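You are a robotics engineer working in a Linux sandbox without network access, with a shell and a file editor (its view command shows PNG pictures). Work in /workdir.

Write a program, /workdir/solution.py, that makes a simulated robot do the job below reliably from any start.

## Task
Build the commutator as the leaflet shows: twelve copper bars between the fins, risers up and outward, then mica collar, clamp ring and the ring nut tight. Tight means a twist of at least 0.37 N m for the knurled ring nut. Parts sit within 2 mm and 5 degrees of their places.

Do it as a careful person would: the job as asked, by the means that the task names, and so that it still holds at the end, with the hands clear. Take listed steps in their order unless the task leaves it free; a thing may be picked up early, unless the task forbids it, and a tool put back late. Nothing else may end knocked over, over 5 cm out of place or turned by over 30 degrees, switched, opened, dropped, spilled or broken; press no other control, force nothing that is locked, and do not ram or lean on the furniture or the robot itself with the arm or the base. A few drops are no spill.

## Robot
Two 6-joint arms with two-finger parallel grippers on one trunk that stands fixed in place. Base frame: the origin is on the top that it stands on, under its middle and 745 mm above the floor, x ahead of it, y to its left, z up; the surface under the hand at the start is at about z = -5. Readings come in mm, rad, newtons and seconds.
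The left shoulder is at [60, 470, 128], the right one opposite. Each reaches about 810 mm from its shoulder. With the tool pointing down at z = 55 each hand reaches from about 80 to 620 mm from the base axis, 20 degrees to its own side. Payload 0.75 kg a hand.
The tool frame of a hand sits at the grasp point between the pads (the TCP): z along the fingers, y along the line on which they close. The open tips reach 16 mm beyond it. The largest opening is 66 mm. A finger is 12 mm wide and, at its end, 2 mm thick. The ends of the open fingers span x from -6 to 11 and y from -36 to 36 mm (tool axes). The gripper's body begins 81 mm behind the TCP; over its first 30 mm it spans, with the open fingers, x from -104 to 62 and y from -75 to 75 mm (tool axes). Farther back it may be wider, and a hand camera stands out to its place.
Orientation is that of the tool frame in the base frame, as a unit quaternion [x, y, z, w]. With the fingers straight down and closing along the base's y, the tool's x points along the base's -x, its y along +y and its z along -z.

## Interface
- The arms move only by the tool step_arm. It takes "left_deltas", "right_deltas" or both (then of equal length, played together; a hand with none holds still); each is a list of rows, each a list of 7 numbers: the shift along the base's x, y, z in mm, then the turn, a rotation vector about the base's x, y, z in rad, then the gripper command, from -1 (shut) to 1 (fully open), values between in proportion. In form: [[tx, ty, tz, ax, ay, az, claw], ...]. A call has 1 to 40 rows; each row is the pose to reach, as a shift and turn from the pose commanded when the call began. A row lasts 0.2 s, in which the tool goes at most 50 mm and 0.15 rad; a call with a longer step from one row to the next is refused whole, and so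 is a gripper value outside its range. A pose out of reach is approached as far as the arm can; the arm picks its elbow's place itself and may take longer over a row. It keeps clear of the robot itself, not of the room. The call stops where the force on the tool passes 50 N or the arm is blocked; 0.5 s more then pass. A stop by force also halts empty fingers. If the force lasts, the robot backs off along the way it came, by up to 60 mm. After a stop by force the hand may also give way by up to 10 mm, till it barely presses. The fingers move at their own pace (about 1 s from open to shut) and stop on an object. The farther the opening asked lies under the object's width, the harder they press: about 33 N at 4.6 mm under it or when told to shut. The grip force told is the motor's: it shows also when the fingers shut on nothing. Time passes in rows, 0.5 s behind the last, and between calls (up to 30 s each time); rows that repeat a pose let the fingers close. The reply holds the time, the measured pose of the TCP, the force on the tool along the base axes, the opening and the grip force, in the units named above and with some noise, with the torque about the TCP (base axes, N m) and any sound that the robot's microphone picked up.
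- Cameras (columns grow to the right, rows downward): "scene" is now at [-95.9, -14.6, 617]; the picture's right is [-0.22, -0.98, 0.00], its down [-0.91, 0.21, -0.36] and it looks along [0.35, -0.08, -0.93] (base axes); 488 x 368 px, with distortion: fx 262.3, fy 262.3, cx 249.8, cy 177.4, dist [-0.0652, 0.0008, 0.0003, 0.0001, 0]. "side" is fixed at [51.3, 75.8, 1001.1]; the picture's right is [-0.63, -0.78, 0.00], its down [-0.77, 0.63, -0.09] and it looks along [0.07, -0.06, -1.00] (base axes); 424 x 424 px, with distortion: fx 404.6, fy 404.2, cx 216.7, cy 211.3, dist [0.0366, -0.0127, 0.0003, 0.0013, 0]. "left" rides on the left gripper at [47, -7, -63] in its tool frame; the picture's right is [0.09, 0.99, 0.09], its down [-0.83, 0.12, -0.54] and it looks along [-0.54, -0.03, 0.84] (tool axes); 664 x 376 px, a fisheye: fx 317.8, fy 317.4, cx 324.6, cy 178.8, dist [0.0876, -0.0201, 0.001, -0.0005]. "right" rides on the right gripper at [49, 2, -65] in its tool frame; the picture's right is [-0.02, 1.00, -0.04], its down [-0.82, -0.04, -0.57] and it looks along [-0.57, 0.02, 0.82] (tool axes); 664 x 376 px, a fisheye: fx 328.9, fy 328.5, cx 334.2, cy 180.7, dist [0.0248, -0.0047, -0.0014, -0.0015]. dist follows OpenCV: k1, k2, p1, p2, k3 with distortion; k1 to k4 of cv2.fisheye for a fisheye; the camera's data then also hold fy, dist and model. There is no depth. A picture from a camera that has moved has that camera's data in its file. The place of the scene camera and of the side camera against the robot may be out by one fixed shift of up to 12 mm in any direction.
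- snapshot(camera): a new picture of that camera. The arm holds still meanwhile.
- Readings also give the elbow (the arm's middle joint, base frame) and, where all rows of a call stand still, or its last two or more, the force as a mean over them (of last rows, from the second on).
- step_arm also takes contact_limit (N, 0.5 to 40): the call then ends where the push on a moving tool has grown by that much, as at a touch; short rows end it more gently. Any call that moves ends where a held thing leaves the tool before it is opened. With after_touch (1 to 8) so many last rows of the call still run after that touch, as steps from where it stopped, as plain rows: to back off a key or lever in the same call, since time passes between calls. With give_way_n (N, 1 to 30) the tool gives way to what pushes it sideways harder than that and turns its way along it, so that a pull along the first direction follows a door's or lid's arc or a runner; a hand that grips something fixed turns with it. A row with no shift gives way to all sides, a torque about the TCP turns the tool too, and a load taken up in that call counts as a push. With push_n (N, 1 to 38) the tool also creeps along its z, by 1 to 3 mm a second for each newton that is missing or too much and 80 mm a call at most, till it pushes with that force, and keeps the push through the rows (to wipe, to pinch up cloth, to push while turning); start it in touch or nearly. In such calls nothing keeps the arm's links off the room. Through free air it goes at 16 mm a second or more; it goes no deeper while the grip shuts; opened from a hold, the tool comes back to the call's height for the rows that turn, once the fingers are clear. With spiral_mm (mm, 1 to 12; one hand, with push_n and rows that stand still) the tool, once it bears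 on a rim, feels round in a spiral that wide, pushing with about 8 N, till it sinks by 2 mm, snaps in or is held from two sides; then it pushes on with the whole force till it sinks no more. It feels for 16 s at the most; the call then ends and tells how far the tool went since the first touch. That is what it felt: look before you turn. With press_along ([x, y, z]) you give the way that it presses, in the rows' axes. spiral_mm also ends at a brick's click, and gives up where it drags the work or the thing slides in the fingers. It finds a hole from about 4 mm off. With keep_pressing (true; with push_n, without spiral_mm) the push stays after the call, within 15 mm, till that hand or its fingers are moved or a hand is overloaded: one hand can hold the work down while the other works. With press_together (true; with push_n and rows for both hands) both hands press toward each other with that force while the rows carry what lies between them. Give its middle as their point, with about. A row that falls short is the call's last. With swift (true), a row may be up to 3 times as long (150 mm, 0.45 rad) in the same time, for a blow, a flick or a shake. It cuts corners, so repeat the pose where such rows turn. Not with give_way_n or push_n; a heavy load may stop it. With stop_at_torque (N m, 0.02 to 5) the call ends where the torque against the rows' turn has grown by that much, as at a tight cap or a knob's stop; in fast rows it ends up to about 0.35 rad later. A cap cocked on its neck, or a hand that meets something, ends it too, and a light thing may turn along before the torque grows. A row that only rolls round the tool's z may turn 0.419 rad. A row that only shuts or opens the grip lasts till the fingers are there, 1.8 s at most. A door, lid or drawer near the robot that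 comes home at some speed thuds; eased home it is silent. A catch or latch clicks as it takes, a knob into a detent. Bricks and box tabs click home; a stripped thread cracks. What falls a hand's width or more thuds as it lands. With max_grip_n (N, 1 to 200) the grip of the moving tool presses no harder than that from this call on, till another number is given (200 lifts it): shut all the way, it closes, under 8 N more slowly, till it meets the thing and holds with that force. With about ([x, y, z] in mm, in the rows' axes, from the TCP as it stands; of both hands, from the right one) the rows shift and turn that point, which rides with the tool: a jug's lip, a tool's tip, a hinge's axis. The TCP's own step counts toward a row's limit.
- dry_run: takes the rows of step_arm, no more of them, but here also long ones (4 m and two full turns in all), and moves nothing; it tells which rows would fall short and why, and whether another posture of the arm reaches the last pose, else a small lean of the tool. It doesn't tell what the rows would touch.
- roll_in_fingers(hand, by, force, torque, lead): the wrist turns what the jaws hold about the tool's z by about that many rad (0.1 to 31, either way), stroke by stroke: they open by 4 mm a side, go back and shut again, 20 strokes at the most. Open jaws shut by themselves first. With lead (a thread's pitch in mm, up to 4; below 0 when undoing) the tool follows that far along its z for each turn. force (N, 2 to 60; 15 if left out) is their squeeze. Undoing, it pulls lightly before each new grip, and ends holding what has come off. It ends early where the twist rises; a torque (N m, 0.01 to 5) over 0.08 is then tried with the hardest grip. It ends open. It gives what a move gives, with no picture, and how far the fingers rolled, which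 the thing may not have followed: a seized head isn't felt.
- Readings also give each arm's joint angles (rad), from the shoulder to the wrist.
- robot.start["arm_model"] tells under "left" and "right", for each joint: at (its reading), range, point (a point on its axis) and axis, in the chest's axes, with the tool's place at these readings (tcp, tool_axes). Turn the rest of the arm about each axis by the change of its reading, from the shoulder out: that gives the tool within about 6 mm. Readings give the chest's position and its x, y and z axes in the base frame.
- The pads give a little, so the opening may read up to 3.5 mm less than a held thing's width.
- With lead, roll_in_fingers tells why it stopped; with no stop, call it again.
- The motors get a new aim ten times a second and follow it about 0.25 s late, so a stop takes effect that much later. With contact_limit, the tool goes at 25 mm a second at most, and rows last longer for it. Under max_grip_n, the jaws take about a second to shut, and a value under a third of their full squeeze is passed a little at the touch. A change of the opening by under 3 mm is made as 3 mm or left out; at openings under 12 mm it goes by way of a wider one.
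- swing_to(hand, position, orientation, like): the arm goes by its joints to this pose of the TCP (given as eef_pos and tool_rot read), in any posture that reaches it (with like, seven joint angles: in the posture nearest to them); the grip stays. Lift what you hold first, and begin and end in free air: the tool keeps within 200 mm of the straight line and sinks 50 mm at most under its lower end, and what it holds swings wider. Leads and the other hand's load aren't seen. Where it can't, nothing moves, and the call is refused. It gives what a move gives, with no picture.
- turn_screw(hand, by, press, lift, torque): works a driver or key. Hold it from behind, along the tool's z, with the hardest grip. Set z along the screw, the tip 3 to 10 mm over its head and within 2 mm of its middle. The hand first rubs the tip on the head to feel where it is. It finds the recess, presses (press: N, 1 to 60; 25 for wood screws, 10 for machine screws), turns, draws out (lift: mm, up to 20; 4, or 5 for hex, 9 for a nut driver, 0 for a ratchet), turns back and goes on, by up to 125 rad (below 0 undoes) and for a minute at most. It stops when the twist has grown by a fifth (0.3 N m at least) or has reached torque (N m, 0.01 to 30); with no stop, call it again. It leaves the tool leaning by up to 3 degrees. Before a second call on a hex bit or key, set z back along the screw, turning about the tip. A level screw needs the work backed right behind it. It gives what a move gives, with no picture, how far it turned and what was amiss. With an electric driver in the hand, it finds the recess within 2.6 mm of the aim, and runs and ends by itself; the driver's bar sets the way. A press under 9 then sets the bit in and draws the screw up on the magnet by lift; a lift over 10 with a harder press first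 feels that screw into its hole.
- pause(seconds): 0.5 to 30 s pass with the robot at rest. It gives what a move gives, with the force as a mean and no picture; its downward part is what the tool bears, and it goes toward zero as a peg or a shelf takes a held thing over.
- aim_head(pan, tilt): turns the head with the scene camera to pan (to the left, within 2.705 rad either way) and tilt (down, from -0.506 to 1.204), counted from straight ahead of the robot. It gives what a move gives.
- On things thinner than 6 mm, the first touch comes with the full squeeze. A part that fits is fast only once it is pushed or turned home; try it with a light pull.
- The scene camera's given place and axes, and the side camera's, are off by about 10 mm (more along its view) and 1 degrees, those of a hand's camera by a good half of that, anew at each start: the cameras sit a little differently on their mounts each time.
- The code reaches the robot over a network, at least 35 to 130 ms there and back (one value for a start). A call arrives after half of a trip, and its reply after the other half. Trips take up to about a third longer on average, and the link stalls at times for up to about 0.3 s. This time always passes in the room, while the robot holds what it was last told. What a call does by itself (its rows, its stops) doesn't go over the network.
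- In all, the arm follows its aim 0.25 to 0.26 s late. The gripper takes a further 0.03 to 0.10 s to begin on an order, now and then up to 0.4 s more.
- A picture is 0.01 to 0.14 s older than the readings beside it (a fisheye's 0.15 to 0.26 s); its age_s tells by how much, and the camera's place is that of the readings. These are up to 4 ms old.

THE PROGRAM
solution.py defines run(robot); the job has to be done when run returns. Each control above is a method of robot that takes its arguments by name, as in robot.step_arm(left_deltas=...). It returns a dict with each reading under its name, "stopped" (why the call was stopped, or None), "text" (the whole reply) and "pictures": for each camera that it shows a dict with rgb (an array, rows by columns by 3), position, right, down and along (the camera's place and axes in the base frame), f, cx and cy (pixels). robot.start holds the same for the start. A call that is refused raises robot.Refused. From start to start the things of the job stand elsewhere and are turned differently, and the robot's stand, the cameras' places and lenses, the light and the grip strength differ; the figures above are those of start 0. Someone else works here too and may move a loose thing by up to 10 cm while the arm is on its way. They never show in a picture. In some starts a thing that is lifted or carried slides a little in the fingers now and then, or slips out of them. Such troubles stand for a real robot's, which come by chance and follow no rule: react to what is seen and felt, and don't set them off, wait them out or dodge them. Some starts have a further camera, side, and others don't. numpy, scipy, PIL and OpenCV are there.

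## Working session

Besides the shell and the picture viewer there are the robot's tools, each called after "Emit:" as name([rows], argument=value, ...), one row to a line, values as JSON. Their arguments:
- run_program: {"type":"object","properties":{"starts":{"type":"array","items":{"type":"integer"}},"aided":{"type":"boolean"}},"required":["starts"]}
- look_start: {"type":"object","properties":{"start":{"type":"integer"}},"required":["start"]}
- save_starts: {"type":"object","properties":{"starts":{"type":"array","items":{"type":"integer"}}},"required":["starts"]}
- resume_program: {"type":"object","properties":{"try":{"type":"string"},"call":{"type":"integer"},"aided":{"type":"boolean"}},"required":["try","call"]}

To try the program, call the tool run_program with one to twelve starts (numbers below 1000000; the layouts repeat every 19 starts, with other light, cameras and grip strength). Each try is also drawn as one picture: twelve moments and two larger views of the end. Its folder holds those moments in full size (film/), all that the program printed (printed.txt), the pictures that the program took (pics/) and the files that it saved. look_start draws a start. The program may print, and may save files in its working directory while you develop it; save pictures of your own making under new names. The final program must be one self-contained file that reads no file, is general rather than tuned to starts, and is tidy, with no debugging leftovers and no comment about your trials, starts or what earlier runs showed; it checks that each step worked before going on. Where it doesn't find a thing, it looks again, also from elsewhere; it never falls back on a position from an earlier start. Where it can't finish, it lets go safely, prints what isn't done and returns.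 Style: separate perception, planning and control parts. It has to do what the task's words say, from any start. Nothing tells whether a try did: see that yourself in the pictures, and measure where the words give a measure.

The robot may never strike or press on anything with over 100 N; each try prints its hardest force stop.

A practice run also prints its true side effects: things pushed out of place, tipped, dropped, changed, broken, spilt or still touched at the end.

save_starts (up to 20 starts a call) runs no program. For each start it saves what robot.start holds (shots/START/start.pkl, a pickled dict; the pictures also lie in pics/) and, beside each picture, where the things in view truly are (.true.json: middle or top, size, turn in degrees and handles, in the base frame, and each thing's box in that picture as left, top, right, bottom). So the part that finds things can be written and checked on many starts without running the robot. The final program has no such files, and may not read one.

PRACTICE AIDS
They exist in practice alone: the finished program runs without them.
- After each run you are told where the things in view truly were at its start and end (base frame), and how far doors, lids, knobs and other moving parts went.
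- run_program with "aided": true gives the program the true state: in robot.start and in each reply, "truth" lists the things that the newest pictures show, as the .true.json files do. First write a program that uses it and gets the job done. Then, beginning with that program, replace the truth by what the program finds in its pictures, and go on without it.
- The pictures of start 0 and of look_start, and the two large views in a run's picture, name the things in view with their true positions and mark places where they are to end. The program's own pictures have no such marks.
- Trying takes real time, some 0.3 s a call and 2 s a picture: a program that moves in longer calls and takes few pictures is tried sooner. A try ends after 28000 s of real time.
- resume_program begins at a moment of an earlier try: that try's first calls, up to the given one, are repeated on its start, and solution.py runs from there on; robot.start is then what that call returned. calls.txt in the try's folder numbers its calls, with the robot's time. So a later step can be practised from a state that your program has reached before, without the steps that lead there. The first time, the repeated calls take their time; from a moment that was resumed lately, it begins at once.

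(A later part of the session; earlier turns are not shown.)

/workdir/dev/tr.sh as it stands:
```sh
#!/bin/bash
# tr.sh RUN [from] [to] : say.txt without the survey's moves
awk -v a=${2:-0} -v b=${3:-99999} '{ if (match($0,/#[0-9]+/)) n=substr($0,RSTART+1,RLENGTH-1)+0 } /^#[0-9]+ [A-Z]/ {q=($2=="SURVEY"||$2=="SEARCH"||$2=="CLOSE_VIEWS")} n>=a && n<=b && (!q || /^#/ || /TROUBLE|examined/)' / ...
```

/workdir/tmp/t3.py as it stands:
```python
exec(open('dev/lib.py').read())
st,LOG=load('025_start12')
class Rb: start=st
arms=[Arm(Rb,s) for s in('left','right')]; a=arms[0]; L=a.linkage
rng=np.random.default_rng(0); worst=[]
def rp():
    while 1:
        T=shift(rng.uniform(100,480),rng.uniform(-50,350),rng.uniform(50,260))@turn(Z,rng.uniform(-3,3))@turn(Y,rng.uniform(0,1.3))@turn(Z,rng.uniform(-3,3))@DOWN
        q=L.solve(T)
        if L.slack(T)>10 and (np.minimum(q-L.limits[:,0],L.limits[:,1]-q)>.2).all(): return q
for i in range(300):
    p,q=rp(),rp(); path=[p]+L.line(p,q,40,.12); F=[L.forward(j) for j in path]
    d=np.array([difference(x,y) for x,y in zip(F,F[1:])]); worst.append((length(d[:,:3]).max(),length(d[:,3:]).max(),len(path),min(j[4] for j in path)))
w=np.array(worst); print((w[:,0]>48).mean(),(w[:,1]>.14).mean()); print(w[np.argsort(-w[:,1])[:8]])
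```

Emit:
run_program(starts=[101,102,103,104,105,106,107,108,109,110,111,112])

```text
start 101: the program ran to its end; ended at 1084 s after 474 calls; force stops 0; side effects: none; picture: runs/027_start101/film.png
truly, at the start (base frame, mm): copper bar middle [164.0, 176.0, 23.0], turned 2.0 degrees; copper bar middle [166.0, 130.0, 23.0], turned 9.0 degrees; copper bar middle [166.0, 86.0, 23.0], turned 2.0 degrees; copper bar middle [233.0, 177.0, 23.0], turned -8.0 degrees; copper bar middle [234.0, 133.0, 23.0], turned 2.0 degrees; copper bar middle [236.0, 88.0, 23.0], turned 2.0 degrees; copper bar middle [201.0, -204.0, 23.0], turned -22.0 degrees; copper bar middle [176.0, -241.0, 23.0], turned -34.0 degrees; copper bar middle [151.0, -278.0, 23.0], turned -34.0 degrees; copper bar middle [258.0, -243.0, 23.0], turned -34.0 degrees; copper bar middle [233.0, -280.0, 23.0], turned -34.0 degrees; copper bar middle [209.0, -317.0, 23.0], turned -34.0 degrees; mica collar middle [351.0, 177.0, 2.0], turned -103.0 degrees; steel clamp ring middle [378.0, -147.0, 4.0], turned -79.0 degrees; knurled ring nut middle [344.0, -287.0, -1.0], turned -64.0 degrees; leaflet middle [562.0, -106.0, 127.0], turned -100.0 degrees
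truly, at the end (base frame, mm): copper bar middle [251.0, -5.0, 41.0], turned 112.0 degrees; copper bar middle [234.0, -18.0, 41.0], turned 143.0 degrees; copper bar middle [225.0, -39.0, 41.0], turned 172.0 degrees; copper bar middle [307.0, -27.0, 41.0], turned 23.0 degrees; copper bar middle [294.0, -10.0, 41.0], turned 53.0 degrees; copper bar middle [273.0, -1.0, 41.0], turned 83.0 degrees; copper bar middle [263.0, -86.0, 41.0], turned -97.0 degrees; copper bar middle [242.0, -78.0, 41.0], turned -128.0 degrees; copper bar middle [228.0, -61.0, 41.0], turned -157.0 degrees; copper bar middle [311.0, -49.0, 41.0], turned -7.0 degrees; copper bar middle [302.0, -70.0, 41.0], turned -36.0 degrees; copper bar middle [284.0, -84.0, 41.0], turned -68.0 degrees; mica collar middle [268.0, -44.0, 62.0], turned 159.0 degrees; steel clamp ring middle [268.0, -44.0, 66.0], turned -108.0 degrees; knurled ring nut middle [268.0, -44.0, 84.0], turned -5.0 degrees; pocket block middle [200.0, -257.0, 1.0], turned -124.0 degrees
twist 0.56
Done: twelve bars, the collar and the clamp ring are fitted, and the ring nut is tight.
cpu 75 MB 239

start 102: the program ran to its end; ended at 1150 s after 505 calls; force stops 0; side effects: none; picture: runs/027_start102/film.png
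truly, at the start (base frame, mm): copper bar middle [208.0, 197.0, 24.0], turned -15.0 degrees; copper bar middle [196.0, 155.0, 24.0], turned -15.0 degrees; copper bar middle [185.0, 113.0, 24.0], turned -15.0 degrees; copper bar middle [273.0, 180.0, 24.0], turned -15.0 degrees; copper bar middle [262.0, 138.0, 24.0], turned -15.0 degrees; copper bar middle [251.0, 96.0, 24.0], turned -26.0 degrees; copper bar middle [169.0, -164.0, 24.0], turned -3.0 degrees; copper bar middle [161.0, -206.0, 24.0], turned -10.0 degrees; copper bar middle [154.0, -249.0, 24.0], turned -10.0 degrees; copper bar middle [236.0, -175.0, 24.0], turned -10.0 degrees; copper bar middle [228.0, -218.0, 24.0], turned -10.0 degrees; copper bar middle [221.0, -261.0, 24.0], turned -10.0 degrees; mica collar middle [313.0, -197.0, 3.0], turned -103.0 degrees; steel clamp ring middle [379.0, 50.0, 5.0], turned 57.0 degrees; knurled ring nut middle [294.0, -288.0, 0.0], turned -94.0 degrees; pocket block middle [224.0, 148.0, 2.0], turned -105.0 degrees
truly, at the end (base frame, mm): copper bar middle [216.0, 28.0, 41.0], turned 108.0 degrees; copper bar middle [199.0, 15.0, 41.0], turned 137.0 degrees; copper bar middle [189.0, -4.0, 41.0], turned 169.0 degrees; copper bar middle [270.0, 1.0, 41.0], turned 19.0 degrees; copper bar middle [258.0, 19.0, 41.0], turned 49.0 degrees; copper bar middle [238.0, 29.0, 41.0], turned 79.0 degrees; copper bar middle [190.0, -25.0, 41.0], turned -161.0 degrees; copper bar middle [222.0, -53.0, 41.0], turned -102.0 degrees; copper bar middle [203.0, -43.0, 41.0], turned -131.0 degrees; copper bar middle [262.0, -40.0, 41.0], turned -41.0 degrees; copper bar middle [272.0, -21.0, 41.0], turned -13.0 degrees; copper bar middle [243.0, -52.0, 41.0], turned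 -72.0 degrees; mica collar middle [231.0, -13.0, 61.0], turned -92.0 degrees; steel clamp ring middle [231.0, -13.0, 65.0], turned 68.0 degrees; knurled ring nut middle [230.0, -12.0, 83.0], turned 145.0 degrees; pocket block middle [190.0, -211.0, 2.0], turned -100.0 degrees
twist 0.65
Done: twelve bars, the collar and the clamp ring are fitted, and the ring nut is tight.
cpu 79 MB 239

start 103: the program ran to its end; ended at 1201 s after 519 calls; force stops 0; side effects: none; picture: runs/027_start103/film.png
truly, at the start (base frame, mm): copper bar middle [151.0, 246.0, 22.0], turned 4.0 degrees; copper bar middle [155.0, 202.0, 22.0], turned 4.0 degrees; copper bar middle [158.0, 157.0, 22.0], turned 13.0 degrees; copper bar middle [220.0, 252.0, 22.0], turned 4.0 degrees; copper bar middle [224.0, 207.0, 22.0], turned 4.0 degrees; copper bar middle [228.0, 162.0, 22.0], turned 16.0 degrees; copper bar middle [171.0, -148.0, 22.0], turned 14.0 degrees; copper bar middle [177.0, -193.0, 22.0], turned 19.0 degrees; copper bar middle [183.0, -237.0, 22.0], turned 7.0 degrees; copper bar middle [240.0, -140.0, 22.0], turned 7.0 degrees; copper bar middle [246.0, -184.0, 22.0], turned 7.0 degrees; copper bar middle [252.0, -228.0, 22.0], turned 7.0 degrees; mica collar middle [406.0, -244.0, 1.0], turned -66.0 degrees; steel clamp ring middle [328.0, 237.0, 3.0], turned -97.0 degrees; knurled ring nut middle [348.0, -181.0, -2.0], turned -131.0 degrees; pocket block middle [184.0, 204.0, 0.0], turned -86.0 degrees
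truly, at the end (base frame, mm): copper bar middle [253.0, 44.0, 40.0], turned 95.0 degrees; copper bar middle [232.0, 37.0, 40.0], turned 124.0 degrees; copper bar middle [218.0, 20.0, 40.0], turned 154.0 degrees; copper bar middle [291.0, 25.0, 40.0], turned 35.0 degrees; copper bar middle [299.0, 5.0, 40.0], turned 5.0 degrees; copper bar middle [275.0, 40.0, 40.0], turned 65.0 degrees; copper bar middle [221.0, -23.0, 40.0], turned -144.0 degrees; copper bar middle [213.0, -2.0, 40.0], turned -176.0 degrees; copper bar middle [238.0, -37.0, 40.0], turned -114.0 degrees; copper bar middle [260.0, -41.0, 40.0], turned -85.0 degrees; copper bar middle [281.0, -34.0, 40.0], turned -55.0 degrees; copper bar middle [295.0, -18.0, 40.0], turned -25.0 degrees; mica collar middle [257.0, 1.0, 61.0], turned -84.0 degrees; steel clamp ring middle [257.0, 0.0, 65.0], turned -93.0 degrees; knurled ring nut middle [256.0, 1.0, 83.0], turned -97.0 degrees; pocket block middle [206.0, -189.0, 0.0], turned -83.0 degrees
trouble #368 a ring nut is not where it was seen
twist 0.63
Done: twelve bars, the collar and the clamp ring are fitted, and the ring nut is tight.
cpu 82 MB 239

start 104: the program ran to its end; ended at 1095 s after 477 calls; force stops 0; side effects: none; picture: runs/027_start104/film.png
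truly, at the start (base frame, mm): copper bar middle [121.0, 251.0, 22.0], turned 8.0 degrees; copper bar middle [127.0, 209.0, 22.0], turned 20.0 degrees; copper bar middle [133.0, 166.0, 22.0], turned 14.0 degrees; copper bar middle [187.0, 260.0, 22.0], turned 8.0 degrees; copper bar middle [193.0, 218.0, 22.0], turned 8.0 degrees; copper bar middle [198.0, 175.0, 22.0], turned 8.0 degrees; copper bar middle [157.0, -76.0, 22.0], turned 8.0 degrees; copper bar middle [163.0, -118.0, 22.0], turned 8.0 degrees; copper bar middle [169.0, -161.0, 22.0], turned 8.0 degrees; copper bar middle [223.0, -67.0, 22.0], turned 8.0 degrees; copper bar middle [229.0, -109.0, 22.0], turned 8.0 degrees; copper bar middle [235.0, -151.0, 22.0], turned 8.0 degrees; mica collar middle [363.0, -240.0, 2.0], turned 18.0 degrees; steel clamp ring middle [353.0, -47.0, 4.0], turned -77.0 degrees; knurled ring nut middle [353.0, 145.0, -1.0], turned -98.0 degrees; pocket block middle [191.0, -114.0, 1.0], turned -82.0 degrees
truly, at the end (base frame, mm): copper bar middle [189.0, 104.0, 39.0], turned 98.0 degrees; copper bar middle [170.0, 95.0, 39.0], turned 127.0 degrees; copper bar middle [156.0, 79.0, 39.0], turned 158.0 degrees; copper bar middle [235.0, 69.0, 39.0], turned 8.0 degrees; copper bar middle [227.0, 89.0, 39.0], turned 38.0 degrees; copper bar middle [211.0, 102.0, 39.0], turned 68.0 degrees; copper bar middle [162.0, 38.0, 39.0], turned -141.0 degrees; copper bar middle [154.0, 58.0, 39.0], turned -173.0 degrees; copper bar middle [179.0, 25.0, 39.0], turned -111.0 degrees; copper bar middle [200.0, 23.0, 39.0], turned -81.0 degrees; copper bar middle [220.0, 32.0, 39.0], turned -53.0 degrees; copper bar middle [233.0, 48.0, 39.0], turned -23.0 degrees; mica collar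 middle [194.0, 63.0, 59.0], turned -108.0 degrees; steel clamp ring middle [194.0, 63.0, 63.0], turned -91.0 degrees; knurled ring nut middle [195.0, 63.0, 81.0], turned 99.0 degrees; leaflet middle [510.0, 134.0, 131.0], turned -80.0 degrees
twist 0.61
Done: twelve bars, the collar and the clamp ring are fitted, and the ring nut is tight.
cpu 76 MB 241

start 105: the program ran to its end; ended at 1985 s after 804 calls; force stops 0; side effects: none; picture: runs/027_start105/film.png
truly, at the start (base frame, mm): copper bar middle [171.0, 156.0, 29.0], turned -18.0 degrees; copper bar middle [157.0, 113.0, 29.0], turned -18.0 degrees; copper bar middle [143.0, 70.0, 29.0], turned -7.0 degrees; copper bar middle [237.0, 134.0, 29.0], turned -18.0 degrees; copper bar middle [223.0, 91.0, 29.0], turned -18.0 degrees; copper bar middle [209.0, 48.0, 29.0], turned -22.0 degrees; copper bar middle [193.0, -248.0, 29.0], turned 23.0 degrees; copper bar middle [211.0, -290.0, 29.0], turned 23.0 degrees; copper bar middle [229.0, -331.0, 29.0], turned 23.0 degrees; copper bar middle [257.0, -221.0, 29.0], turned 23.0 degrees; copper bar middle [275.0, -262.0, 29.0], turned 23.0 degrees; copper bar middle [293.0, -303.0, 29.0], turned 14.0 degrees; mica collar middle [428.0, 177.0, 8.0], turned -109.0 degrees; steel clamp ring middle [424.0, -208.0, 10.0], turned -88.0 degrees; knurled ring nut middle [348.0, -349.0, 4.0], turned -144.0 degrees; pocket block middle [238.0, -278.0, 7.0], turned -67.0 degrees
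truly, at the end (base frame, mm): copper bar middle [329.0, -20.0, 47.0], turned 83.0 degrees; copper bar middle [290.0, -37.0, 47.0], turned 143.0 degrees; copper bar middle [281.0, -57.0, 47.0], turned 173.0 degrees; copper bar middle [350.0, -28.0, 47.0], turned 53.0 degrees; copper bar middle [307.0, -24.0, 47.0], turned 113.0 degrees; copper bar middle [364.0, -46.0, 47.0], turned 23.0 degrees; copper bar middle [285.0, -80.0, 47.0], turned -158.0 degrees; copper bar middle [298.0, -98.0, 47.0], turned -127.0 degrees; copper bar middle [359.0, -89.0, 47.0], turned -37.0 degrees; copper bar middle [319.0, -106.0, 47.0], turned -97.0 degrees; copper bar middle [341.0, -103.0, 47.0], turned -67.0 degrees; copper bar middle [367.0, -68.0, 47.0], turned -7.0 degrees; mica collar middle [325.0, -63.0, 68.0], turned -94.0 degrees; steel clamp ring middle [325.0, -62.0, 72.0], turned 152.0 degrees; knurled ring nut middle [324.0, -63.0, 90.0], turned 113.0 degrees; pocket block middle [236.0, -279.0, 7.0], turned -67.0 degrees
trouble #241 stopped in row 5 (right hand): the held thing left the tool; the commanded pose is now the
trouble #391 stopped in row 7 (right hand): the held thing left the tool; the commanded pose is now the
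trouble #483 stopped in row 14 (right hand): the held thing left the tool; the commanded pose is now th
trouble #541 a pose is out of reach
trouble #545 a pose is out of reach
twist 0.57
Done: twelve bars, the collar and the clamp ring are fitted, and the ring nut is tight.
cpu 211 MB 248

start 106: the program ran to its end; ended at 1141 s after 506 calls; force stops 0; side effects: none; picture: runs/027_start106/film.png
truly, at the start (base frame, mm): copper bar middle [30.0, 199.0, 22.0], turned -1.0 degrees; copper bar middle [29.0, 156.0, 22.0], turned -1.0 degrees; copper bar middle [28.0, 113.0, 22.0], turned -10.0 degrees; copper bar middle [98.0, 198.0, 22.0], turned -1.0 degrees; copper bar middle [97.0, 154.0, 22.0], turned 2.0 degrees; copper bar middle [96.0, 110.0, 22.0], turned -1.0 degrees; copper bar middle [78.0, -188.0, 22.0], turned 3.0 degrees; copper bar middle [80.0, -232.0, 22.0], turned 3.0 degrees; copper bar middle [83.0, -275.0, 22.0], turned 3.0 degrees; copper bar middle [146.0, -184.0, 22.0], turned 3.0 degrees; copper bar middle [148.0, -228.0, 22.0], turned 3.0 degrees; copper bar middle [150.0, -272.0, 22.0], turned -9.0 degrees; mica collar middle [292.0, -150.0, 2.0], turned -110.0 degrees; steel clamp ring middle [262.0, 132.0, 4.0], turned -54.0 degrees; knurled ring nut middle [292.0, -263.0, -2.0], turned -101.0 degrees; leaflet middle [514.0, 33.0, 125.0], turned -88.0 degrees
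truly, at the end (base frame, mm): copper bar middle [206.0, 18.0, 40.0], turned 88.0 degrees; copper bar middle [185.0, 13.0, 40.0], turned 118.0 degrees; copper bar middle [169.0, -2.0, 40.0], turned 149.0 degrees; copper bar middle [242.0, -3.0, 40.0], turned 29.0 degrees; copper bar middle [227.0, 12.0, 40.0], turned 58.0 degrees; copper bar middle [247.0, -25.0, 40.0], turned -2.0 degrees; copper bar middle [168.0, -44.0, 40.0], turned -151.0 degrees; copper bar middle [183.0, -60.0, 40.0], turned -123.0 degrees; copper bar middle [162.0, -23.0, 40.0], turned 179.0 degrees; copper bar middle [203.0, -66.0, 40.0], turned -91.0 degrees; copper bar middle [225.0, -60.0, 40.0], turned -62.0 degrees; copper bar middle [241.0, -46.0, 40.0], turned -32.0 degrees; mica collar middle [204.0, -24.0, 60.0], turned -89.0 degrees; steel clamp ring middle [205.0, -25.0, 64.0], turned -56.0 degrees; knurled ring nut middle [205.0, -24.0, 82.0], turned -113.0 degrees; pocket block middle [109.0, -230.0, 1.0], turned -87.0 degrees
twist 0.63
Done: twelve bars, the collar and the clamp ring are fitted, and the ring nut is tight.
cpu 76 MB 239

start 107: the program ran to its end; ended at 1086 s after 469 calls; force stops 0; side effects: none; picture: runs/027_start107/film.png
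truly, at the start (base frame, mm): copper bar middle [247.0, 161.0, 23.0], turned -47.0 degrees; copper bar middle [216.0, 132.0, 23.0], turned -47.0 degrees; copper bar middle [184.0, 103.0, 23.0], turned -47.0 degrees; copper bar middle [292.0, 112.0, 23.0], turned -37.0 degrees; copper bar middle [261.0, 83.0, 23.0], turned -47.0 degrees; copper bar middle [230.0, 54.0, 23.0], turned -47.0 degrees; copper bar middle [181.0, -195.0, 23.0], turned 15.0 degrees; copper bar middle [192.0, -237.0, 23.0], turned 15.0 degrees; copper bar middle [203.0, -278.0, 23.0], turned 15.0 degrees; copper bar middle [245.0, -178.0, 23.0], turned 24.0 degrees; copper bar middle [256.0, -220.0, 23.0], turned 15.0 degrees; copper bar middle [267.0, -261.0, 23.0], turned 14.0 degrees; mica collar middle [335.0, -196.0, 3.0], turned -85.0 degrees; steel clamp ring middle [448.0, 29.0, 5.0], turned 6.0 degrees; knurled ring nut middle [281.0, -405.0, -1.0], turned -91.0 degrees; pocket block middle [235.0, 111.0, 2.0], turned -137.0 degrees
truly, at the end (base frame, mm): copper bar middle [308.0, -42.0, 40.0], turned 58.0 degrees; copper bar middle [267.0, -41.0, 40.0], turned 117.0 degrees; copper bar middle [244.0, -75.0, 40.0], turned 178.0 degrees; copper bar middle [322.0, -58.0, 40.0], turned 27.0 degrees; copper bar middle [288.0, -36.0, 40.0], turned 87.0 degrees; copper bar middle [251.0, -55.0, 40.0], turned 148.0 degrees; copper bar middle [249.0, -96.0, 40.0], turned -151.0 degrees; copper bar middle [263.0, -112.0, 40.0], turned -122.0 degrees; copper bar middle [327.0, -79.0, 40.0], turned -2.0 degrees; copper bar middle [284.0, -118.0, 40.0], turned -93.0 degrees; copper bar middle [305.0, -114.0, 40.0], turned -62.0 degrees; copper bar middle [321.0, -99.0, 40.0], turned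 -33.0 degrees; mica collar middle [286.0, -77.0, 60.0], turned -88.0 degrees; steel clamp ring middle [287.0, -78.0, 64.0], turned 26.0 degrees; knurled ring nut middle [286.0, -77.0, 81.0], turned -167.0 degrees; pocket block middle [219.0, -230.0, 2.0], turned -75.0 degrees
twist 0.62
Done: twelve bars, the collar and the clamp ring are fitted, and the ring nut is tight.
cpu 74 MB 240

start 108: the program ran to its end; ended at 1097 s after 490 calls; force stops 1, the hardest at 50 N; side effects: none; picture: runs/027_start108/film.png
truly, at the start (base frame, mm): copper bar middle [-3.0, 201.0, 23.0], turned 19.0 degrees; copper bar middle [11.0, 160.0, 23.0], turned 28.0 degrees; copper bar middle [24.0, 121.0, 23.0], turned 6.0 degrees; copper bar middle [60.0, 222.0, 23.0], turned 19.0 degrees; copper bar middle [73.0, 182.0, 23.0], turned 30.0 degrees; copper bar middle [87.0, 142.0, 23.0], turned 19.0 degrees; copper bar middle [200.0, -149.0, 23.0], turned -8.0 degrees; copper bar middle [194.0, -191.0, 23.0], turned -8.0 degrees; copper bar middle [188.0, -233.0, 23.0], turned -8.0 degrees; copper bar middle [265.0, -158.0, 23.0], turned -8.0 degrees; copper bar middle [259.0, -200.0, 23.0], turned -8.0 degrees; copper bar middle [253.0, -242.0, 23.0], turned -8.0 degrees; mica collar middle [242.0, 239.0, 3.0], turned -133.0 degrees; steel clamp ring middle [370.0, -130.0, 5.0], turned -81.0 degrees; knurled ring nut middle [218.0, -334.0, 0.0], turned -93.0 degrees; pocket block middle [221.0, -195.0, 2.0], turned -98.0 degrees
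truly, at the end (base frame, mm): copper bar middle [194.0, 28.0, 40.0], turned 126.0 degrees; copper bar middle [177.0, -9.0, 40.0], turned -172.0 degrees; copper bar middle [180.0, 12.0, 40.0], turned 155.0 degrees; copper bar middle [234.0, 33.0, 40.0], turned 68.0 degrees; copper bar middle [250.0, 20.0, 40.0], turned 38.0 degrees; copper bar middle [213.0, 36.0, 40.0], turned 98.0 degrees; copper bar middle [202.0, -42.0, 40.0], turned -112.0 degrees; copper bar middle [223.0, -45.0, 40.0], turned -82.0 degrees; copper bar middle [185.0, -29.0, 40.0], turned -143.0 degrees; copper bar middle [259.0, 1.0, 40.0], turned 8.0 degrees; copper bar middle [256.0, -20.0, 40.0], turned -23.0 degrees; copper bar middle [242.0, -37.0, 40.0], turned -53.0 degrees; mica collar middle [218.0, -3.0, 60.0], turned -172.0 degrees; steel clamp ring middle [218.0, -3.0, 64.0], turned -97.0 degrees; knurled ring nut middle [218.0, -4.0, 81.0], turned 168.0 degrees; pocket block middle [221.0, -195.0, 2.0], turned -98.0 degrees
trouble #474 stopped in row 18 (right hand): the force on the tool passed its limit at 50 N (the readin
twist 0.57
Done: twelve bars, the collar and the clamp ring are fitted, and the ring nut is tight.
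cpu 72 MB 239

start 109: the program ran to its end; ended at 1134 s after 488 calls; force stops 0; side effects: none; picture: runs/027_start109/film.png
truly, at the start (base frame, mm): copper bar middle [98.0, 124.0, 21.0], turned -6.0 degrees; copper bar middle [93.0, 81.0, 21.0], turned -6.0 degrees; copper bar middle [89.0, 39.0, 21.0], turned -6.0 degrees; copper bar middle [164.0, 117.0, 21.0], turned -6.0 degrees; copper bar middle [160.0, 75.0, 21.0], turned -6.0 degrees; copper bar middle [156.0, 32.0, 21.0], turned -1.0 degrees; copper bar middle [148.0, -174.0, 21.0], turned -22.0 degrees; copper bar middle [137.0, -215.0, 21.0], turned -15.0 degrees; copper bar middle [126.0, -257.0, 21.0], turned -15.0 degrees; copper bar middle [212.0, -191.0, 21.0], turned -15.0 degrees; copper bar middle [201.0, -233.0, 21.0], turned -23.0 degrees; copper bar middle [190.0, -274.0, 21.0], turned -15.0 degrees; mica collar middle [317.0, -218.0, 1.0], turned -75.0 degrees; steel clamp ring middle [316.0, 196.0, 3.0], turned -165.0 degrees; knurled ring nut middle [231.0, -342.0, -3.0], turned -56.0 degrees; leaflet middle [511.0, 10.0, 120.0], turned -91.0 degrees
truly, at the end (base frame, mm): copper bar middle [286.0, -35.0, 38.0], turned 32.0 degrees; copper bar middle [229.0, -21.0, 38.0], turned 122.0 degrees; copper bar middle [292.0, -55.0, 38.0], turned 2.0 degrees; copper bar middle [270.0, -20.0, 38.0], turned 62.0 degrees; copper bar middle [249.0, -15.0, 38.0], turned 92.0 degrees; copper bar middle [214.0, -37.0, 38.0], turned 151.0 degrees; copper bar middle [216.0, -78.0, 38.0], turned -147.0 degrees; copper bar middle [231.0, -93.0, 38.0], turned -118.0 degrees; copper bar middle [209.0, -58.0, 38.0], turned -179.0 degrees; copper bar middle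 [252.0, -98.0, 38.0], turned -89.0 degrees; copper bar middle [272.0, -92.0, 38.0], turned -59.0 degrees; copper bar middle [287.0, -76.0, 38.0], turned -28.0 degrees; mica collar middle [250.0, -57.0, 58.0], turned -51.0 degrees; steel clamp ring middle [250.0, -57.0, 62.0], turned 174.0 degrees; knurled ring nut middle [250.0, -56.0, 79.0], turned 52.0 degrees; pocket block middle [164.0, -223.0, 0.0], turned -105.0 degrees
twist 0.61
Done: twelve bars, the collar and the clamp ring are fitted, and the ring nut is tight.
cpu 73 MB 239

start 110: the program ran to its end; ended at 1120 s after 474 calls; force stops 0; side effects: none; picture: runs/027_start110/film.png
truly, at the start (base frame, mm): copper bar middle [145.0, 319.0, 31.0], turned 9.0 degrees; copper bar middle [152.0, 275.0, 31.0], turned 9.0 degrees; copper bar middle [159.0, 231.0, 31.0], turned -2.0 degrees; copper bar middle [213.0, 331.0, 31.0], turned 9.0 degrees; copper bar middle [221.0, 286.0, 31.0], turned 9.0 degrees; copper bar middle [228.0, 242.0, 31.0], turned 12.0 degrees; copper bar middle [235.0, -147.0, 31.0], turned -14.0 degrees; copper bar middle [225.0, -191.0, 31.0], turned -14.0 degrees; copper bar middle [214.0, -234.0, 31.0], turned -20.0 degrees; copper bar middle [304.0, -163.0, 31.0], turned -24.0 degrees; copper bar middle [292.0, -208.0, 31.0], turned -14.0 degrees; copper bar middle [281.0, -251.0, 31.0], turned -14.0 degrees; mica collar middle [316.0, 218.0, 10.0], turned -110.0 degrees; steel clamp ring middle [351.0, -91.0, 12.0], turned -98.0 degrees; knurled ring nut middle [380.0, -219.0, 6.0], turned -86.0 degrees; pocket block middle [181.0, 280.0, 9.0], turned -81.0 degrees
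truly, at the end (base frame, mm): copper bar middle [262.0, 90.0, 49.0], turned 99.0 degrees; copper bar middle [242.0, 81.0, 49.0], turned 129.0 degrees; copper bar middle [229.0, 63.0, 49.0], turned 159.0 degrees; copper bar middle [302.0, 75.0, 49.0], turned 39.0 degrees; copper bar middle [284.0, 88.0, 49.0], turned 69.0 degrees; copper bar middle [312.0, 55.0, 49.0], turned 9.0 degrees; copper bar middle [254.0, 8.0, 49.0], turned -110.0 degrees; copper bar middle [235.0, 20.0, 49.0], turned -140.0 degrees; copper bar middle [226.0, 41.0, 49.0], turned -170.0 degrees; copper bar middle [309.0, 33.0, 49.0], turned -20.0 degrees; copper bar middle [296.0, 14.0, 49.0], turned -52.0 degrees; copper bar middle [276.0, 5.0, 49.0], turned -80.0 degrees; mica collar middle [269.0, 48.0, 70.0], turned -97.0 degrees; steel clamp ring middle [269.0, 48.0, 74.0], turned -114.0 degrees; knurled ring nut middle [269.0, 48.0, 92.0], turned 67.0 degrees; pocket block middle [181.0, 280.0, 9.0], turned -81.0 degrees
twist 0.56
Done: twelve bars, the collar and the clamp ring are fitted, and the ring nut is tight.
cpu 81 MB 239

start 111: the program ran to its end; ended at 1922 s after 650 calls; force stops 0; side effects: none; picture: runs/027_start111/film.png
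truly, at the start (base frame, mm): copper bar middle [209.0, 205.0, 23.0], turned -5.0 degrees; copper bar middle [199.0, 165.0, 23.0], turned -14.0 degrees; copper bar middle [189.0, 124.0, 23.0], turned -14.0 degrees; copper bar middle [272.0, 189.0, 23.0], turned -14.0 degrees; copper bar middle [262.0, 149.0, 23.0], turned -14.0 degrees; copper bar middle [252.0, 109.0, 23.0], turned -14.0 degrees; copper bar middle [165.0, -195.0, 23.0], turned 48.0 degrees; copper bar middle [196.0, -223.0, 23.0], turned 48.0 degrees; copper bar middle [227.0, -251.0, 23.0], turned 48.0 degrees; copper bar middle [209.0, -147.0, 23.0], turned 48.0 degrees; copper bar middle [240.0, -175.0, 23.0], turned 48.0 degrees; copper bar middle [270.0, -202.0, 23.0], turned 36.0 degrees; mica collar middle [387.0, 143.0, 4.0], turned -104.0 degrees; steel clamp ring middle [397.0, -149.0, 6.0], turned -112.0 degrees; knurled ring nut middle [421.0, -246.0, 1.0], turned -76.0 degrees; pocket block middle [226.0, 158.0, 3.0], turned -104.0 degrees
truly, at the end (base frame, mm): copper bar middle [278.0, 13.0, 40.0], turned 98.0 degrees; copper bar middle [258.0, 5.0, 40.0], turned 127.0 degrees; copper bar middle [246.0, -11.0, 40.0], turned 158.0 degrees; copper bar middle [315.0, -2.0, 40.0], turned 38.0 degrees; copper bar middle [323.0, -21.0, 40.0], turned 8.0 degrees; copper bar middle [298.0, 10.0, 40.0], turned 68.0 degrees; copper bar middle [178.0, -179.0, 23.0], turned 42.0 degrees; copper bar middle [252.0, -51.0, 40.0], turned -142.0 degrees; copper bar middle [236.0, -237.0, 23.0], turned 46.0 degrees; copper bar middle [243.0, -32.0, 40.0], turned -172.0 degrees; copper bar middle [289.0, -66.0, 40.0], turned -82.0 degrees; copper bar middle [282.0, -190.0, 23.0], turned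 35.0 degrees; mica collar middle [387.0, 143.0, 4.0], turned -104.0 degrees; steel clamp ring middle [397.0, -149.0, 6.0], turned -112.0 degrees; knurled ring nut middle [421.0, -246.0, 1.0], turned -76.0 degrees; pocket block middle [226.0, -188.0, 3.0], turned -44.0 degrees
trouble #208 the grip missed a copper bar
trouble #319 the grip missed a copper bar
trouble #434 the grip missed a copper bar
trouble #551 the grip missed a copper bar
trouble #646 the grip missed a copper bar
Not done: 3 x copper bar not fitted, 1 x mica collar not fitted, 1 x clamp ring not fitted, 1 x ring nut not fitted, ring nut not made tight in its seat (the grip missed a copper bar).
cpu 860 MB 253

start 112: the program ran to its end; ended at 1195 s after 503 calls; force stops 0; side effects: none; picture: runs/027_start112/film.png
truly, at the start (base frame, mm): copper bar middle [148.0, 180.0, 22.0], turned 10.0 degrees; copper bar middle [156.0, 138.0, 22.0], turned 10.0 degrees; copper bar middle [163.0, 96.0, 22.0], turned 10.0 degrees; copper bar middle [213.0, 192.0, 22.0], turned 10.0 degrees; copper bar middle [221.0, 150.0, 22.0], turned 10.0 degrees; copper bar middle [228.0, 108.0, 22.0], turned 10.0 degrees; copper bar middle [233.0, -197.0, 22.0], turned 33.0 degrees; copper bar middle [256.0, -232.0, 22.0], turned 33.0 degrees; copper bar middle [279.0, -268.0, 22.0], turned 41.0 degrees; copper bar middle [289.0, -161.0, 22.0], turned 33.0 degrees; copper bar middle [312.0, -196.0, 22.0], turned 26.0 degrees; copper bar middle [335.0, -232.0, 22.0], turned 33.0 degrees; mica collar middle [447.0, -24.0, 2.0], turned -57.0 degrees; steel clamp ring middle [405.0, 162.0, 4.0], turned -89.0 degrees; knurled ring nut middle [402.0, -126.0, -1.0], turned -72.0 degrees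; pocket block middle [280.0, -217.0, 1.0], turned -57.0 degrees
truly, at the end (base frame, mm): copper bar middle [298.0, 46.0, 39.0], turned 101.0 degrees; copper bar middle [279.0, 37.0, 39.0], turned 130.0 degrees; copper bar middle [267.0, 20.0, 39.0], turned 161.0 degrees; copper bar middle [336.0, 32.0, 39.0], turned 41.0 degrees; copper bar middle [319.0, 44.0, 39.0], turned 71.0 degrees; copper bar middle [345.0, 13.0, 39.0], turned 10.0 degrees; copper bar middle [265.0, -1.0, 39.0], turned -171.0 degrees; copper bar middle [291.0, -33.0, 39.0], turned -109.0 degrees; copper bar middle [274.0, -20.0, 39.0], turned -141.0 degrees; copper bar middle [312.0, -34.0, 39.0], turned -80.0 degrees; copper bar middle [331.0, -26.0, 39.0], turned -51.0 degrees; copper bar middle [344.0, -8.0, 39.0], turned -19.0 degrees; mica collar middle [305.0, 6.0, 58.0], turned -160.0 degrees; steel clamp ring middle [305.0, 5.0, 62.0], turned -56.0 degrees; knurled ring nut middle [305.0, 6.0, 80.0], turned 131.0 degrees; pocket block middle [279.0, -217.0, 1.0], turned -57.0 degrees
twist 0.82
Done: twelve bars, the collar and the clamp ring are fitted, and the ring nut is tight.
cpu 71 MB 238
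```

```bash
cd /workdir && grep -E "cal |fingers|score (True|False)" runs/027_start111/say.txt | cut -c1-200; dev/tr.sh 027_start111 198 209; grep -E "grip \[0\]" runs/027_start111/say.txt | cut -c1-70
```

```text
   fingers 0.73
   score True
   fingers 0.54
   score True
   cal True [282.1 -23.3   8.4   0.    0.    8.1] 0.9743 [array([-0.1, -0. ,  1.6, -1.6, -0.4, -2.6]), array([ 0.7,  1.1, -2.5, -2.9,  1.8, -0.3])]
   cal True [282.5 -21.9 -10.7   0.    0.    8.1] 0.9794 [array([-0.1,  0.2,  4.5, -1.9, -3.1, -2.9]), array([ 1.1,  1.3,  1.1, -3.4, -1.8,  0.9])]
   cal True [280.9 -21.9   2.2   0.    0.    8. ] 0.9709 [array([ 0.1,  0.1,  2.6, -1.8, -1.3, -2.8]), array([ 1.4,  0.6,  0.1, -3. , -0.6,  1.1])]
   cal True [281.  -22.8   3.    0.    0.    8.1] 0.9695 [array([ 0.1,  0.3,  2.3, -1.8, -1.2, -2.9]), array([ 1.3,  0.7, -0.2, -3. , -0.3,  1. ])]
   cal True [280.8 -22.    5.    0.    0.    8.1] 0.9674 [array([ 0.2,  0.3,  1.9, -1.9, -0.8, -2.9]), array([ 1.4,  0.8, -0.5, -3.1, -0.1,  1.1])]
   cal True [280.8 -22.5   6.1   0.    0.    8.1] 0.9673 [array([ 0.1,  0.3,  1.7, -1.8, -0.7, -2.8]), array([ 1.4,  0.7, -0.5, -3.1, -0. ,  1.1])]
   cal True [280.5 -22.6   7.9   0.    0.    8.1] 0.9674 [array([ 0.2,  0.3,  1.4, -1.8, -0.3, -2.8]), array([ 1.4,  0.6, -0.6, -3. ,  0.1,  1. ])]
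 #198 find 2007 score 0.55 sight 434 [280.7 -22.3 7.3 0.2 -0.1 8.3] vs exp [0.3 0.3 -0.6 0.1 0.2 0.2]
 #198 find 494 score 0.62 sight 142 [322. -16.9 8.9 -0.5 1.2 9.] vs exp [0.1 -0.7 1.8 -1.3 -0.5 0.8]
#198 CHOOSE copper bar 
 plan right 4.87 [195.4 -220.4 -8.2 0. 0. 47.5] lean 0 tilt 0 slant 0 width 17.7 34 roll -1.34 -> [265. -61.1 7.9 0. 0. -111.9] 1.46 slack 132.0
#198 TAKE 
 #200 l move [340. 370. 200.] left [0. -1. -1.6 -0. 0.2 0.4] F [7.1, -1.5, 3.4] gap 49.7 
 #202 r move [195. -216.4 80.] left [-0.3 -0.1 -0.1 -0. 0.1 -0.] F [0.1, -0.3, 2.5] gap 36.0 
 #203 find 386 score 0.64 sight 140 [192.8 -218.4 -8.8 -0.1 -0.8 48.3] vs exp [-0.3 3.3 -0.7 0.5 -0.7 0.8]
 #204 r move [192.2 -215.3 60.4] left [0.5 0.9 1.1 0.4 0.1 -0.4] F [1.2, 1.9, 2.5] gap 32.9 
 #205 r move [192.2 -215.3 60.4] left [0.1 -0.3 -0.2 -0.1 -0.1 0.2] F [-1.4, -0.5, -4.4] gap 32.9 
 #206 find 386 score 0.59 sight 166 [192.6 -218.2 -8.4 -0.4 -1.1 47.8] vs exp [-0. 0.3 0.5 -0. -0.4 -0.5]
 #207 r move [191.8 -215.2 44.9] left [0.1 -0.2 -1.3 -0.2 -0.2 0.1] F [1.9, 0.7, 2.9] gap 32.9 T
 #208 grip [0] gap 24.8 pad [193.9 -217.1 35.1]
TROUBLE the grip missed a copper bar
#208 FREE
#208 RELEASE 
   #82 grip [0] gap 16.8 pad [207.6 210.3  34.2]
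   #102 grip [0] gap 16.8 pad [198.8 169.   34.6]
   #124 grip [0] gap 16.8 pad [250.9 112.5  34.2]
   #145 grip [0] gap 16.8 pad [188.7 128.7  34.3]
   #166 grip [0] gap 16.8 pad [270.2 195.4  33.6]
   #186 grip [0] gap 16.8 pad [260.9 153.3  36.6]
   #208 grip [0] gap 24.8 pad [ 193.9 -217.1   35.1]
   #299 grip [0] gap 16.8 pad [ 201.7 -217.5   38.5]
   #319 grip [0] gap 24.8 pad [ 208.3 -137.2   32.1]
   #414 grip [0] gap 16.8 pad [ 216.1 -138.4   38. ]
   #434 grip [0] gap 24.5 pad [ 241.8 -160.9   31.4]
   #529 grip [0] gap 17.1 pad [ 251.4 -160.2   38.2]
   #551 grip [0] gap 24.8 pad [ 172.2 -175.9   32.5]
   #646 grip [0] gap 24.8 pad [ 173.6 -174.    32.1]
```

```bash
cd /workdir && dev/tr.sh 027_start108 466 484 | cut -c1-190;  python tmp/t3.py 027_start108 2>/dev/null | head -0; cat src/f_calibration.py
```

```text
 #466 find 288 score 0.54 sight 126 [217.8 -7. 71.8 -1.6 -1.2 119.5] vs exp [0.3 0.3 -1. -1.9 -0.3 0.]
 #467 r move [215. -8. 93.2] left [0.2 0.2 0.1 0.2 -0.1 -0.2] F [1.2, 2.9, 2.5] gap 56.2 
 #468 grip [0] gap 42.2 pad [217.7 -7.1 81.7]
 #470 roll 52.1 q5 -76.6 tq 0.18 gap 42.2 F [0.2, -3.7, -5.3] pad [217.8 -6.8 81.6]
 #471 roll 52.1 q5 -24.9 tq 0.19 gap 42.2 F [1.6, 2.1, -4.6] pad [218.4 -6.4 81.6]
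 #472 roll 52.1 q5 26.4 tq 0.18 gap 42.2 F [1.8, 4.0, -3.9] pad [219.1 -6.4 81.4]
 #473 roll 52.1 q5 78.7 tq 0.15 gap 42.2 F [2.5, 5.0, 2.1] pad [219.2 -7.2 80.9]
 #474 step_arm ['stops so far: 1, the hardest at 50 N', 'stopped in row 18 (right hand): the force on the tool passed its limit at 50 N (the readings are from after the s
TROUBLE stopped in row 18 (right hand): the force on the tool passed its limit at 50 N (the readings are from after the stop); the commanded pose is now the measured one
 #474 roll 52.1 q5 121.3 tq -0.24 gap 42.2 F [1.2, 2.2, 0.3] pad [219.1 -8.2 80.7]
#474 WRING
 #475 step_arm ['stops so far: 1, the hardest at 50 N']
 #475 roll 1.0 q5 121.3 tq 0.16 gap 42.2 F [0.9, 1.4, 1.1] pad [219.1 -8.2 80.7]
 #476 step_arm ['stops so far: 1, the hardest at 50 N']
 #476 roll 1.0 q5 121.7 tq 0.54 gap 42.2 F [1.8, 1.9, 1.2] pad [219.1 -8.2 80.7]
 #477 step_arm ['stops so far: 1, the hardest at 50 N']
 #477 roll 1.0 q5 122.7 tq 0.61 gap 42.2 F [2.4, 3.9, 2.4] pad [219.1 -8.1 80.7]
 #478 step_arm ['stops so far: 1, the hardest at 50 N']
 #478 roll 1.0 q5 123.6 tq 0.66 gap 42.2 F [1.4, 0.9, 0.0] pad [219. -8. 80.7]
 #479 step_arm ['stops so far: 1, the hardest at 50 N']
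 #479 roll 1.0 q5 124.5 tq 0.72 gap 42.2 F [1.0, 0.8, 1.6] pad [218.9 -8. 80.7]
 #480 step_arm ['stops so far: 1, the hardest at 50 N']
 #480 roll 1.0 q5 125.5 tq 0.74 gap 42.2 F [1.8, 1.7, 0.4] pad [218.9 -7.9 80.7]
 #481 step_arm ['stops so far: 1, the hardest at 50 N']
 #481 roll 1.0 q5 126.2 tq 0.78 gap 42.2 F [1.6, 1.1, 0.0] pad [218.8 -7.8 80.7]
 twist 0.575 [0.2 0.1 0.12 0.15 0.18 0.16 0.15 0.19 0.18 0.12 0.12 0.1 0.17 0.18 0.17 0.14 0.15 0.17 0.18 0.19 0.18 0.15]
 #482 step_arm ['stops so far: 1, the hardest at 50 N']
 #482 grip [55.] gap 55.1 pad [218.7 -7. 80.8]
#482 OVER_NUT 
 #483 step_arm ['stops so far: 1, the hardest at 50 N']
 #483 r move [219.9 -9.6 109.2] left [-1.1 0.5 2.2 0.2 -0. -0.1] F [1.7, 1.3, -3.4] gap 58.1 
 #484 find 288 score 0.49 sight 122 [218.5 -7.5 71.1 1.7 -1.6 119.5] vs exp [-0.5 -0. -0.7 0.7 -2.2 0.]
#484 LEAVE
#484 FREE
#484 RELEASE 
# ======================================================================================
# Perception: where the hands and their cameras truly are
# ======================================================================================


class Calibration:
    """Joint offsets, camera mounts, the hub's place and the parts' size, from all views of the fixed hub."""

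    def __init__(self, arms):
        self.arms = arms
        self.hub, self.scale = None, 1.0
        self.fingers = {}
        self.sightings = []

    def see_fingers(self, arm, view):
        """Finds how the camera sits on the hand; tells whether the view shows the fingers."""
        doubt = np.array([9, 9, 9, 0.012, 0.012, 0.012])
        fit = locate(view, Fingers.shape(arm.gap), inverse(view.given) @ arm.reading, doubt)
        self.fingers[arm] = fit.frame, root_of(fit.information + np.diag(doubt ** -2), [0.1] * 3 + [0.002] * 3)
        arm.mount = inverse(fit.frame)
        return fit.score > Fit.SOUND

    def spot_hub(self, looks):
        """Searches the looks for the hub; tells whether it was found."""
        tiles = grid((X, 240, Look.TILE), (Y, 300, Look.TILE), (Z, 12, 12)) + [270, 0, 17]
        turned, candidates = Hub.turned_parts(), []
        for look in looks:
            in_view = tiles[look.shows(tiles[:, None] + turned.points[::20], 0.7)]
            candidates += [(*best, look) for best in distinct(look.scan(turned, [np.eye(4)], in_view), 30)[:1]]
        fits = [look.find(Hub.shape(), place, [7, 7, 7, 0.07, 0.07, 0.4])
                for _, place, look in sorted(candidates, key=lambda candidate: -candidate[0])[:4]]
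        fits = [fit for fit in fits if fit.score > Fit.SOUND]
        if fits:
            self.hub = upright(max(fits, key=lambda fit: fit.score).place)
            for look in sorted(looks, key=lambda look: look.distance(self.hub[:3, 3])):
                self.see_hub(look, 16)
        return bool(self.sightings)

    def see_hub(self, look, doubt):
        """Takes in one more view of the hub; tells whether the look shows it."""
        shape = Hub.shape().scaled(self.scale)
        if not look.shows(apply(self.hub, shape.points)[None], 0.5)[0]:
            return False
        fit = look.find(shape, self.hub, [doubt] * 3 + [doubt / 200] * 3)
        if fit.score > Fit.SOUND:
            nominal = pose(fit.frame[:3, :3], fit.frame[:3, 3] / self.scale)
            self.sightings.append((look.arm, look.joints, nominal, root_of(fit.information, [0.3] * 3 + [0.002] * 3)))
            self.solve()
        return fit.score > Fit.SOUND

    def unpacked(self, values):
        states = {arm: (values[5 + 12 * k:11 + 12 * k], values[11 + 12 * k:17 + 12 * k]) for k, arm in enumerate(self.arms)}
        return shift(*values[:3]) @ turn(Z, values[3]), values[4], states

    def misfits(self, values):
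        hub, scale, states = self.unpacked(values)
        terms = [[(scale - 1) / 0.03]]
        for arm, (offsets, twist) in states.items():
            terms += [offsets / (1.5 * DEG), self.fingers[arm][1] @ twist]
        for arm, joints, nominal, weights in self.sightings:
            offsets, twist = states[arm]
            expected = stepped(self.fingers[arm][0], twist) @ inverse(arm.linkage.forward(joints + offsets)) @ hub
            seen = pose(nominal[:3, :3], nominal[:3, 3] * scale)
            terms.append(weights @ difference(inverse(seen) @ expected, np.eye(4)))
        return np.concatenate(terms)

    def solve(self):
        values = np.r_[self.hub[:3, 3], heading(self.hub), self.scale,
                       np.ravel([np.r_[arm.offsets, np.zeros(6)] for arm in self.arms])]
        values = least_squares(self.misfits, values, loss="soft_l1", f_scale=3, x_scale="jac", ftol=1e-4).x
        self.hub, self.scale, states = self.unpacked(values)
        for arm, (offsets, twist) in states.items():
            arm.offsets, arm.mount = offsets, inverse(stepped(self.fingers[arm][0], twist))
```

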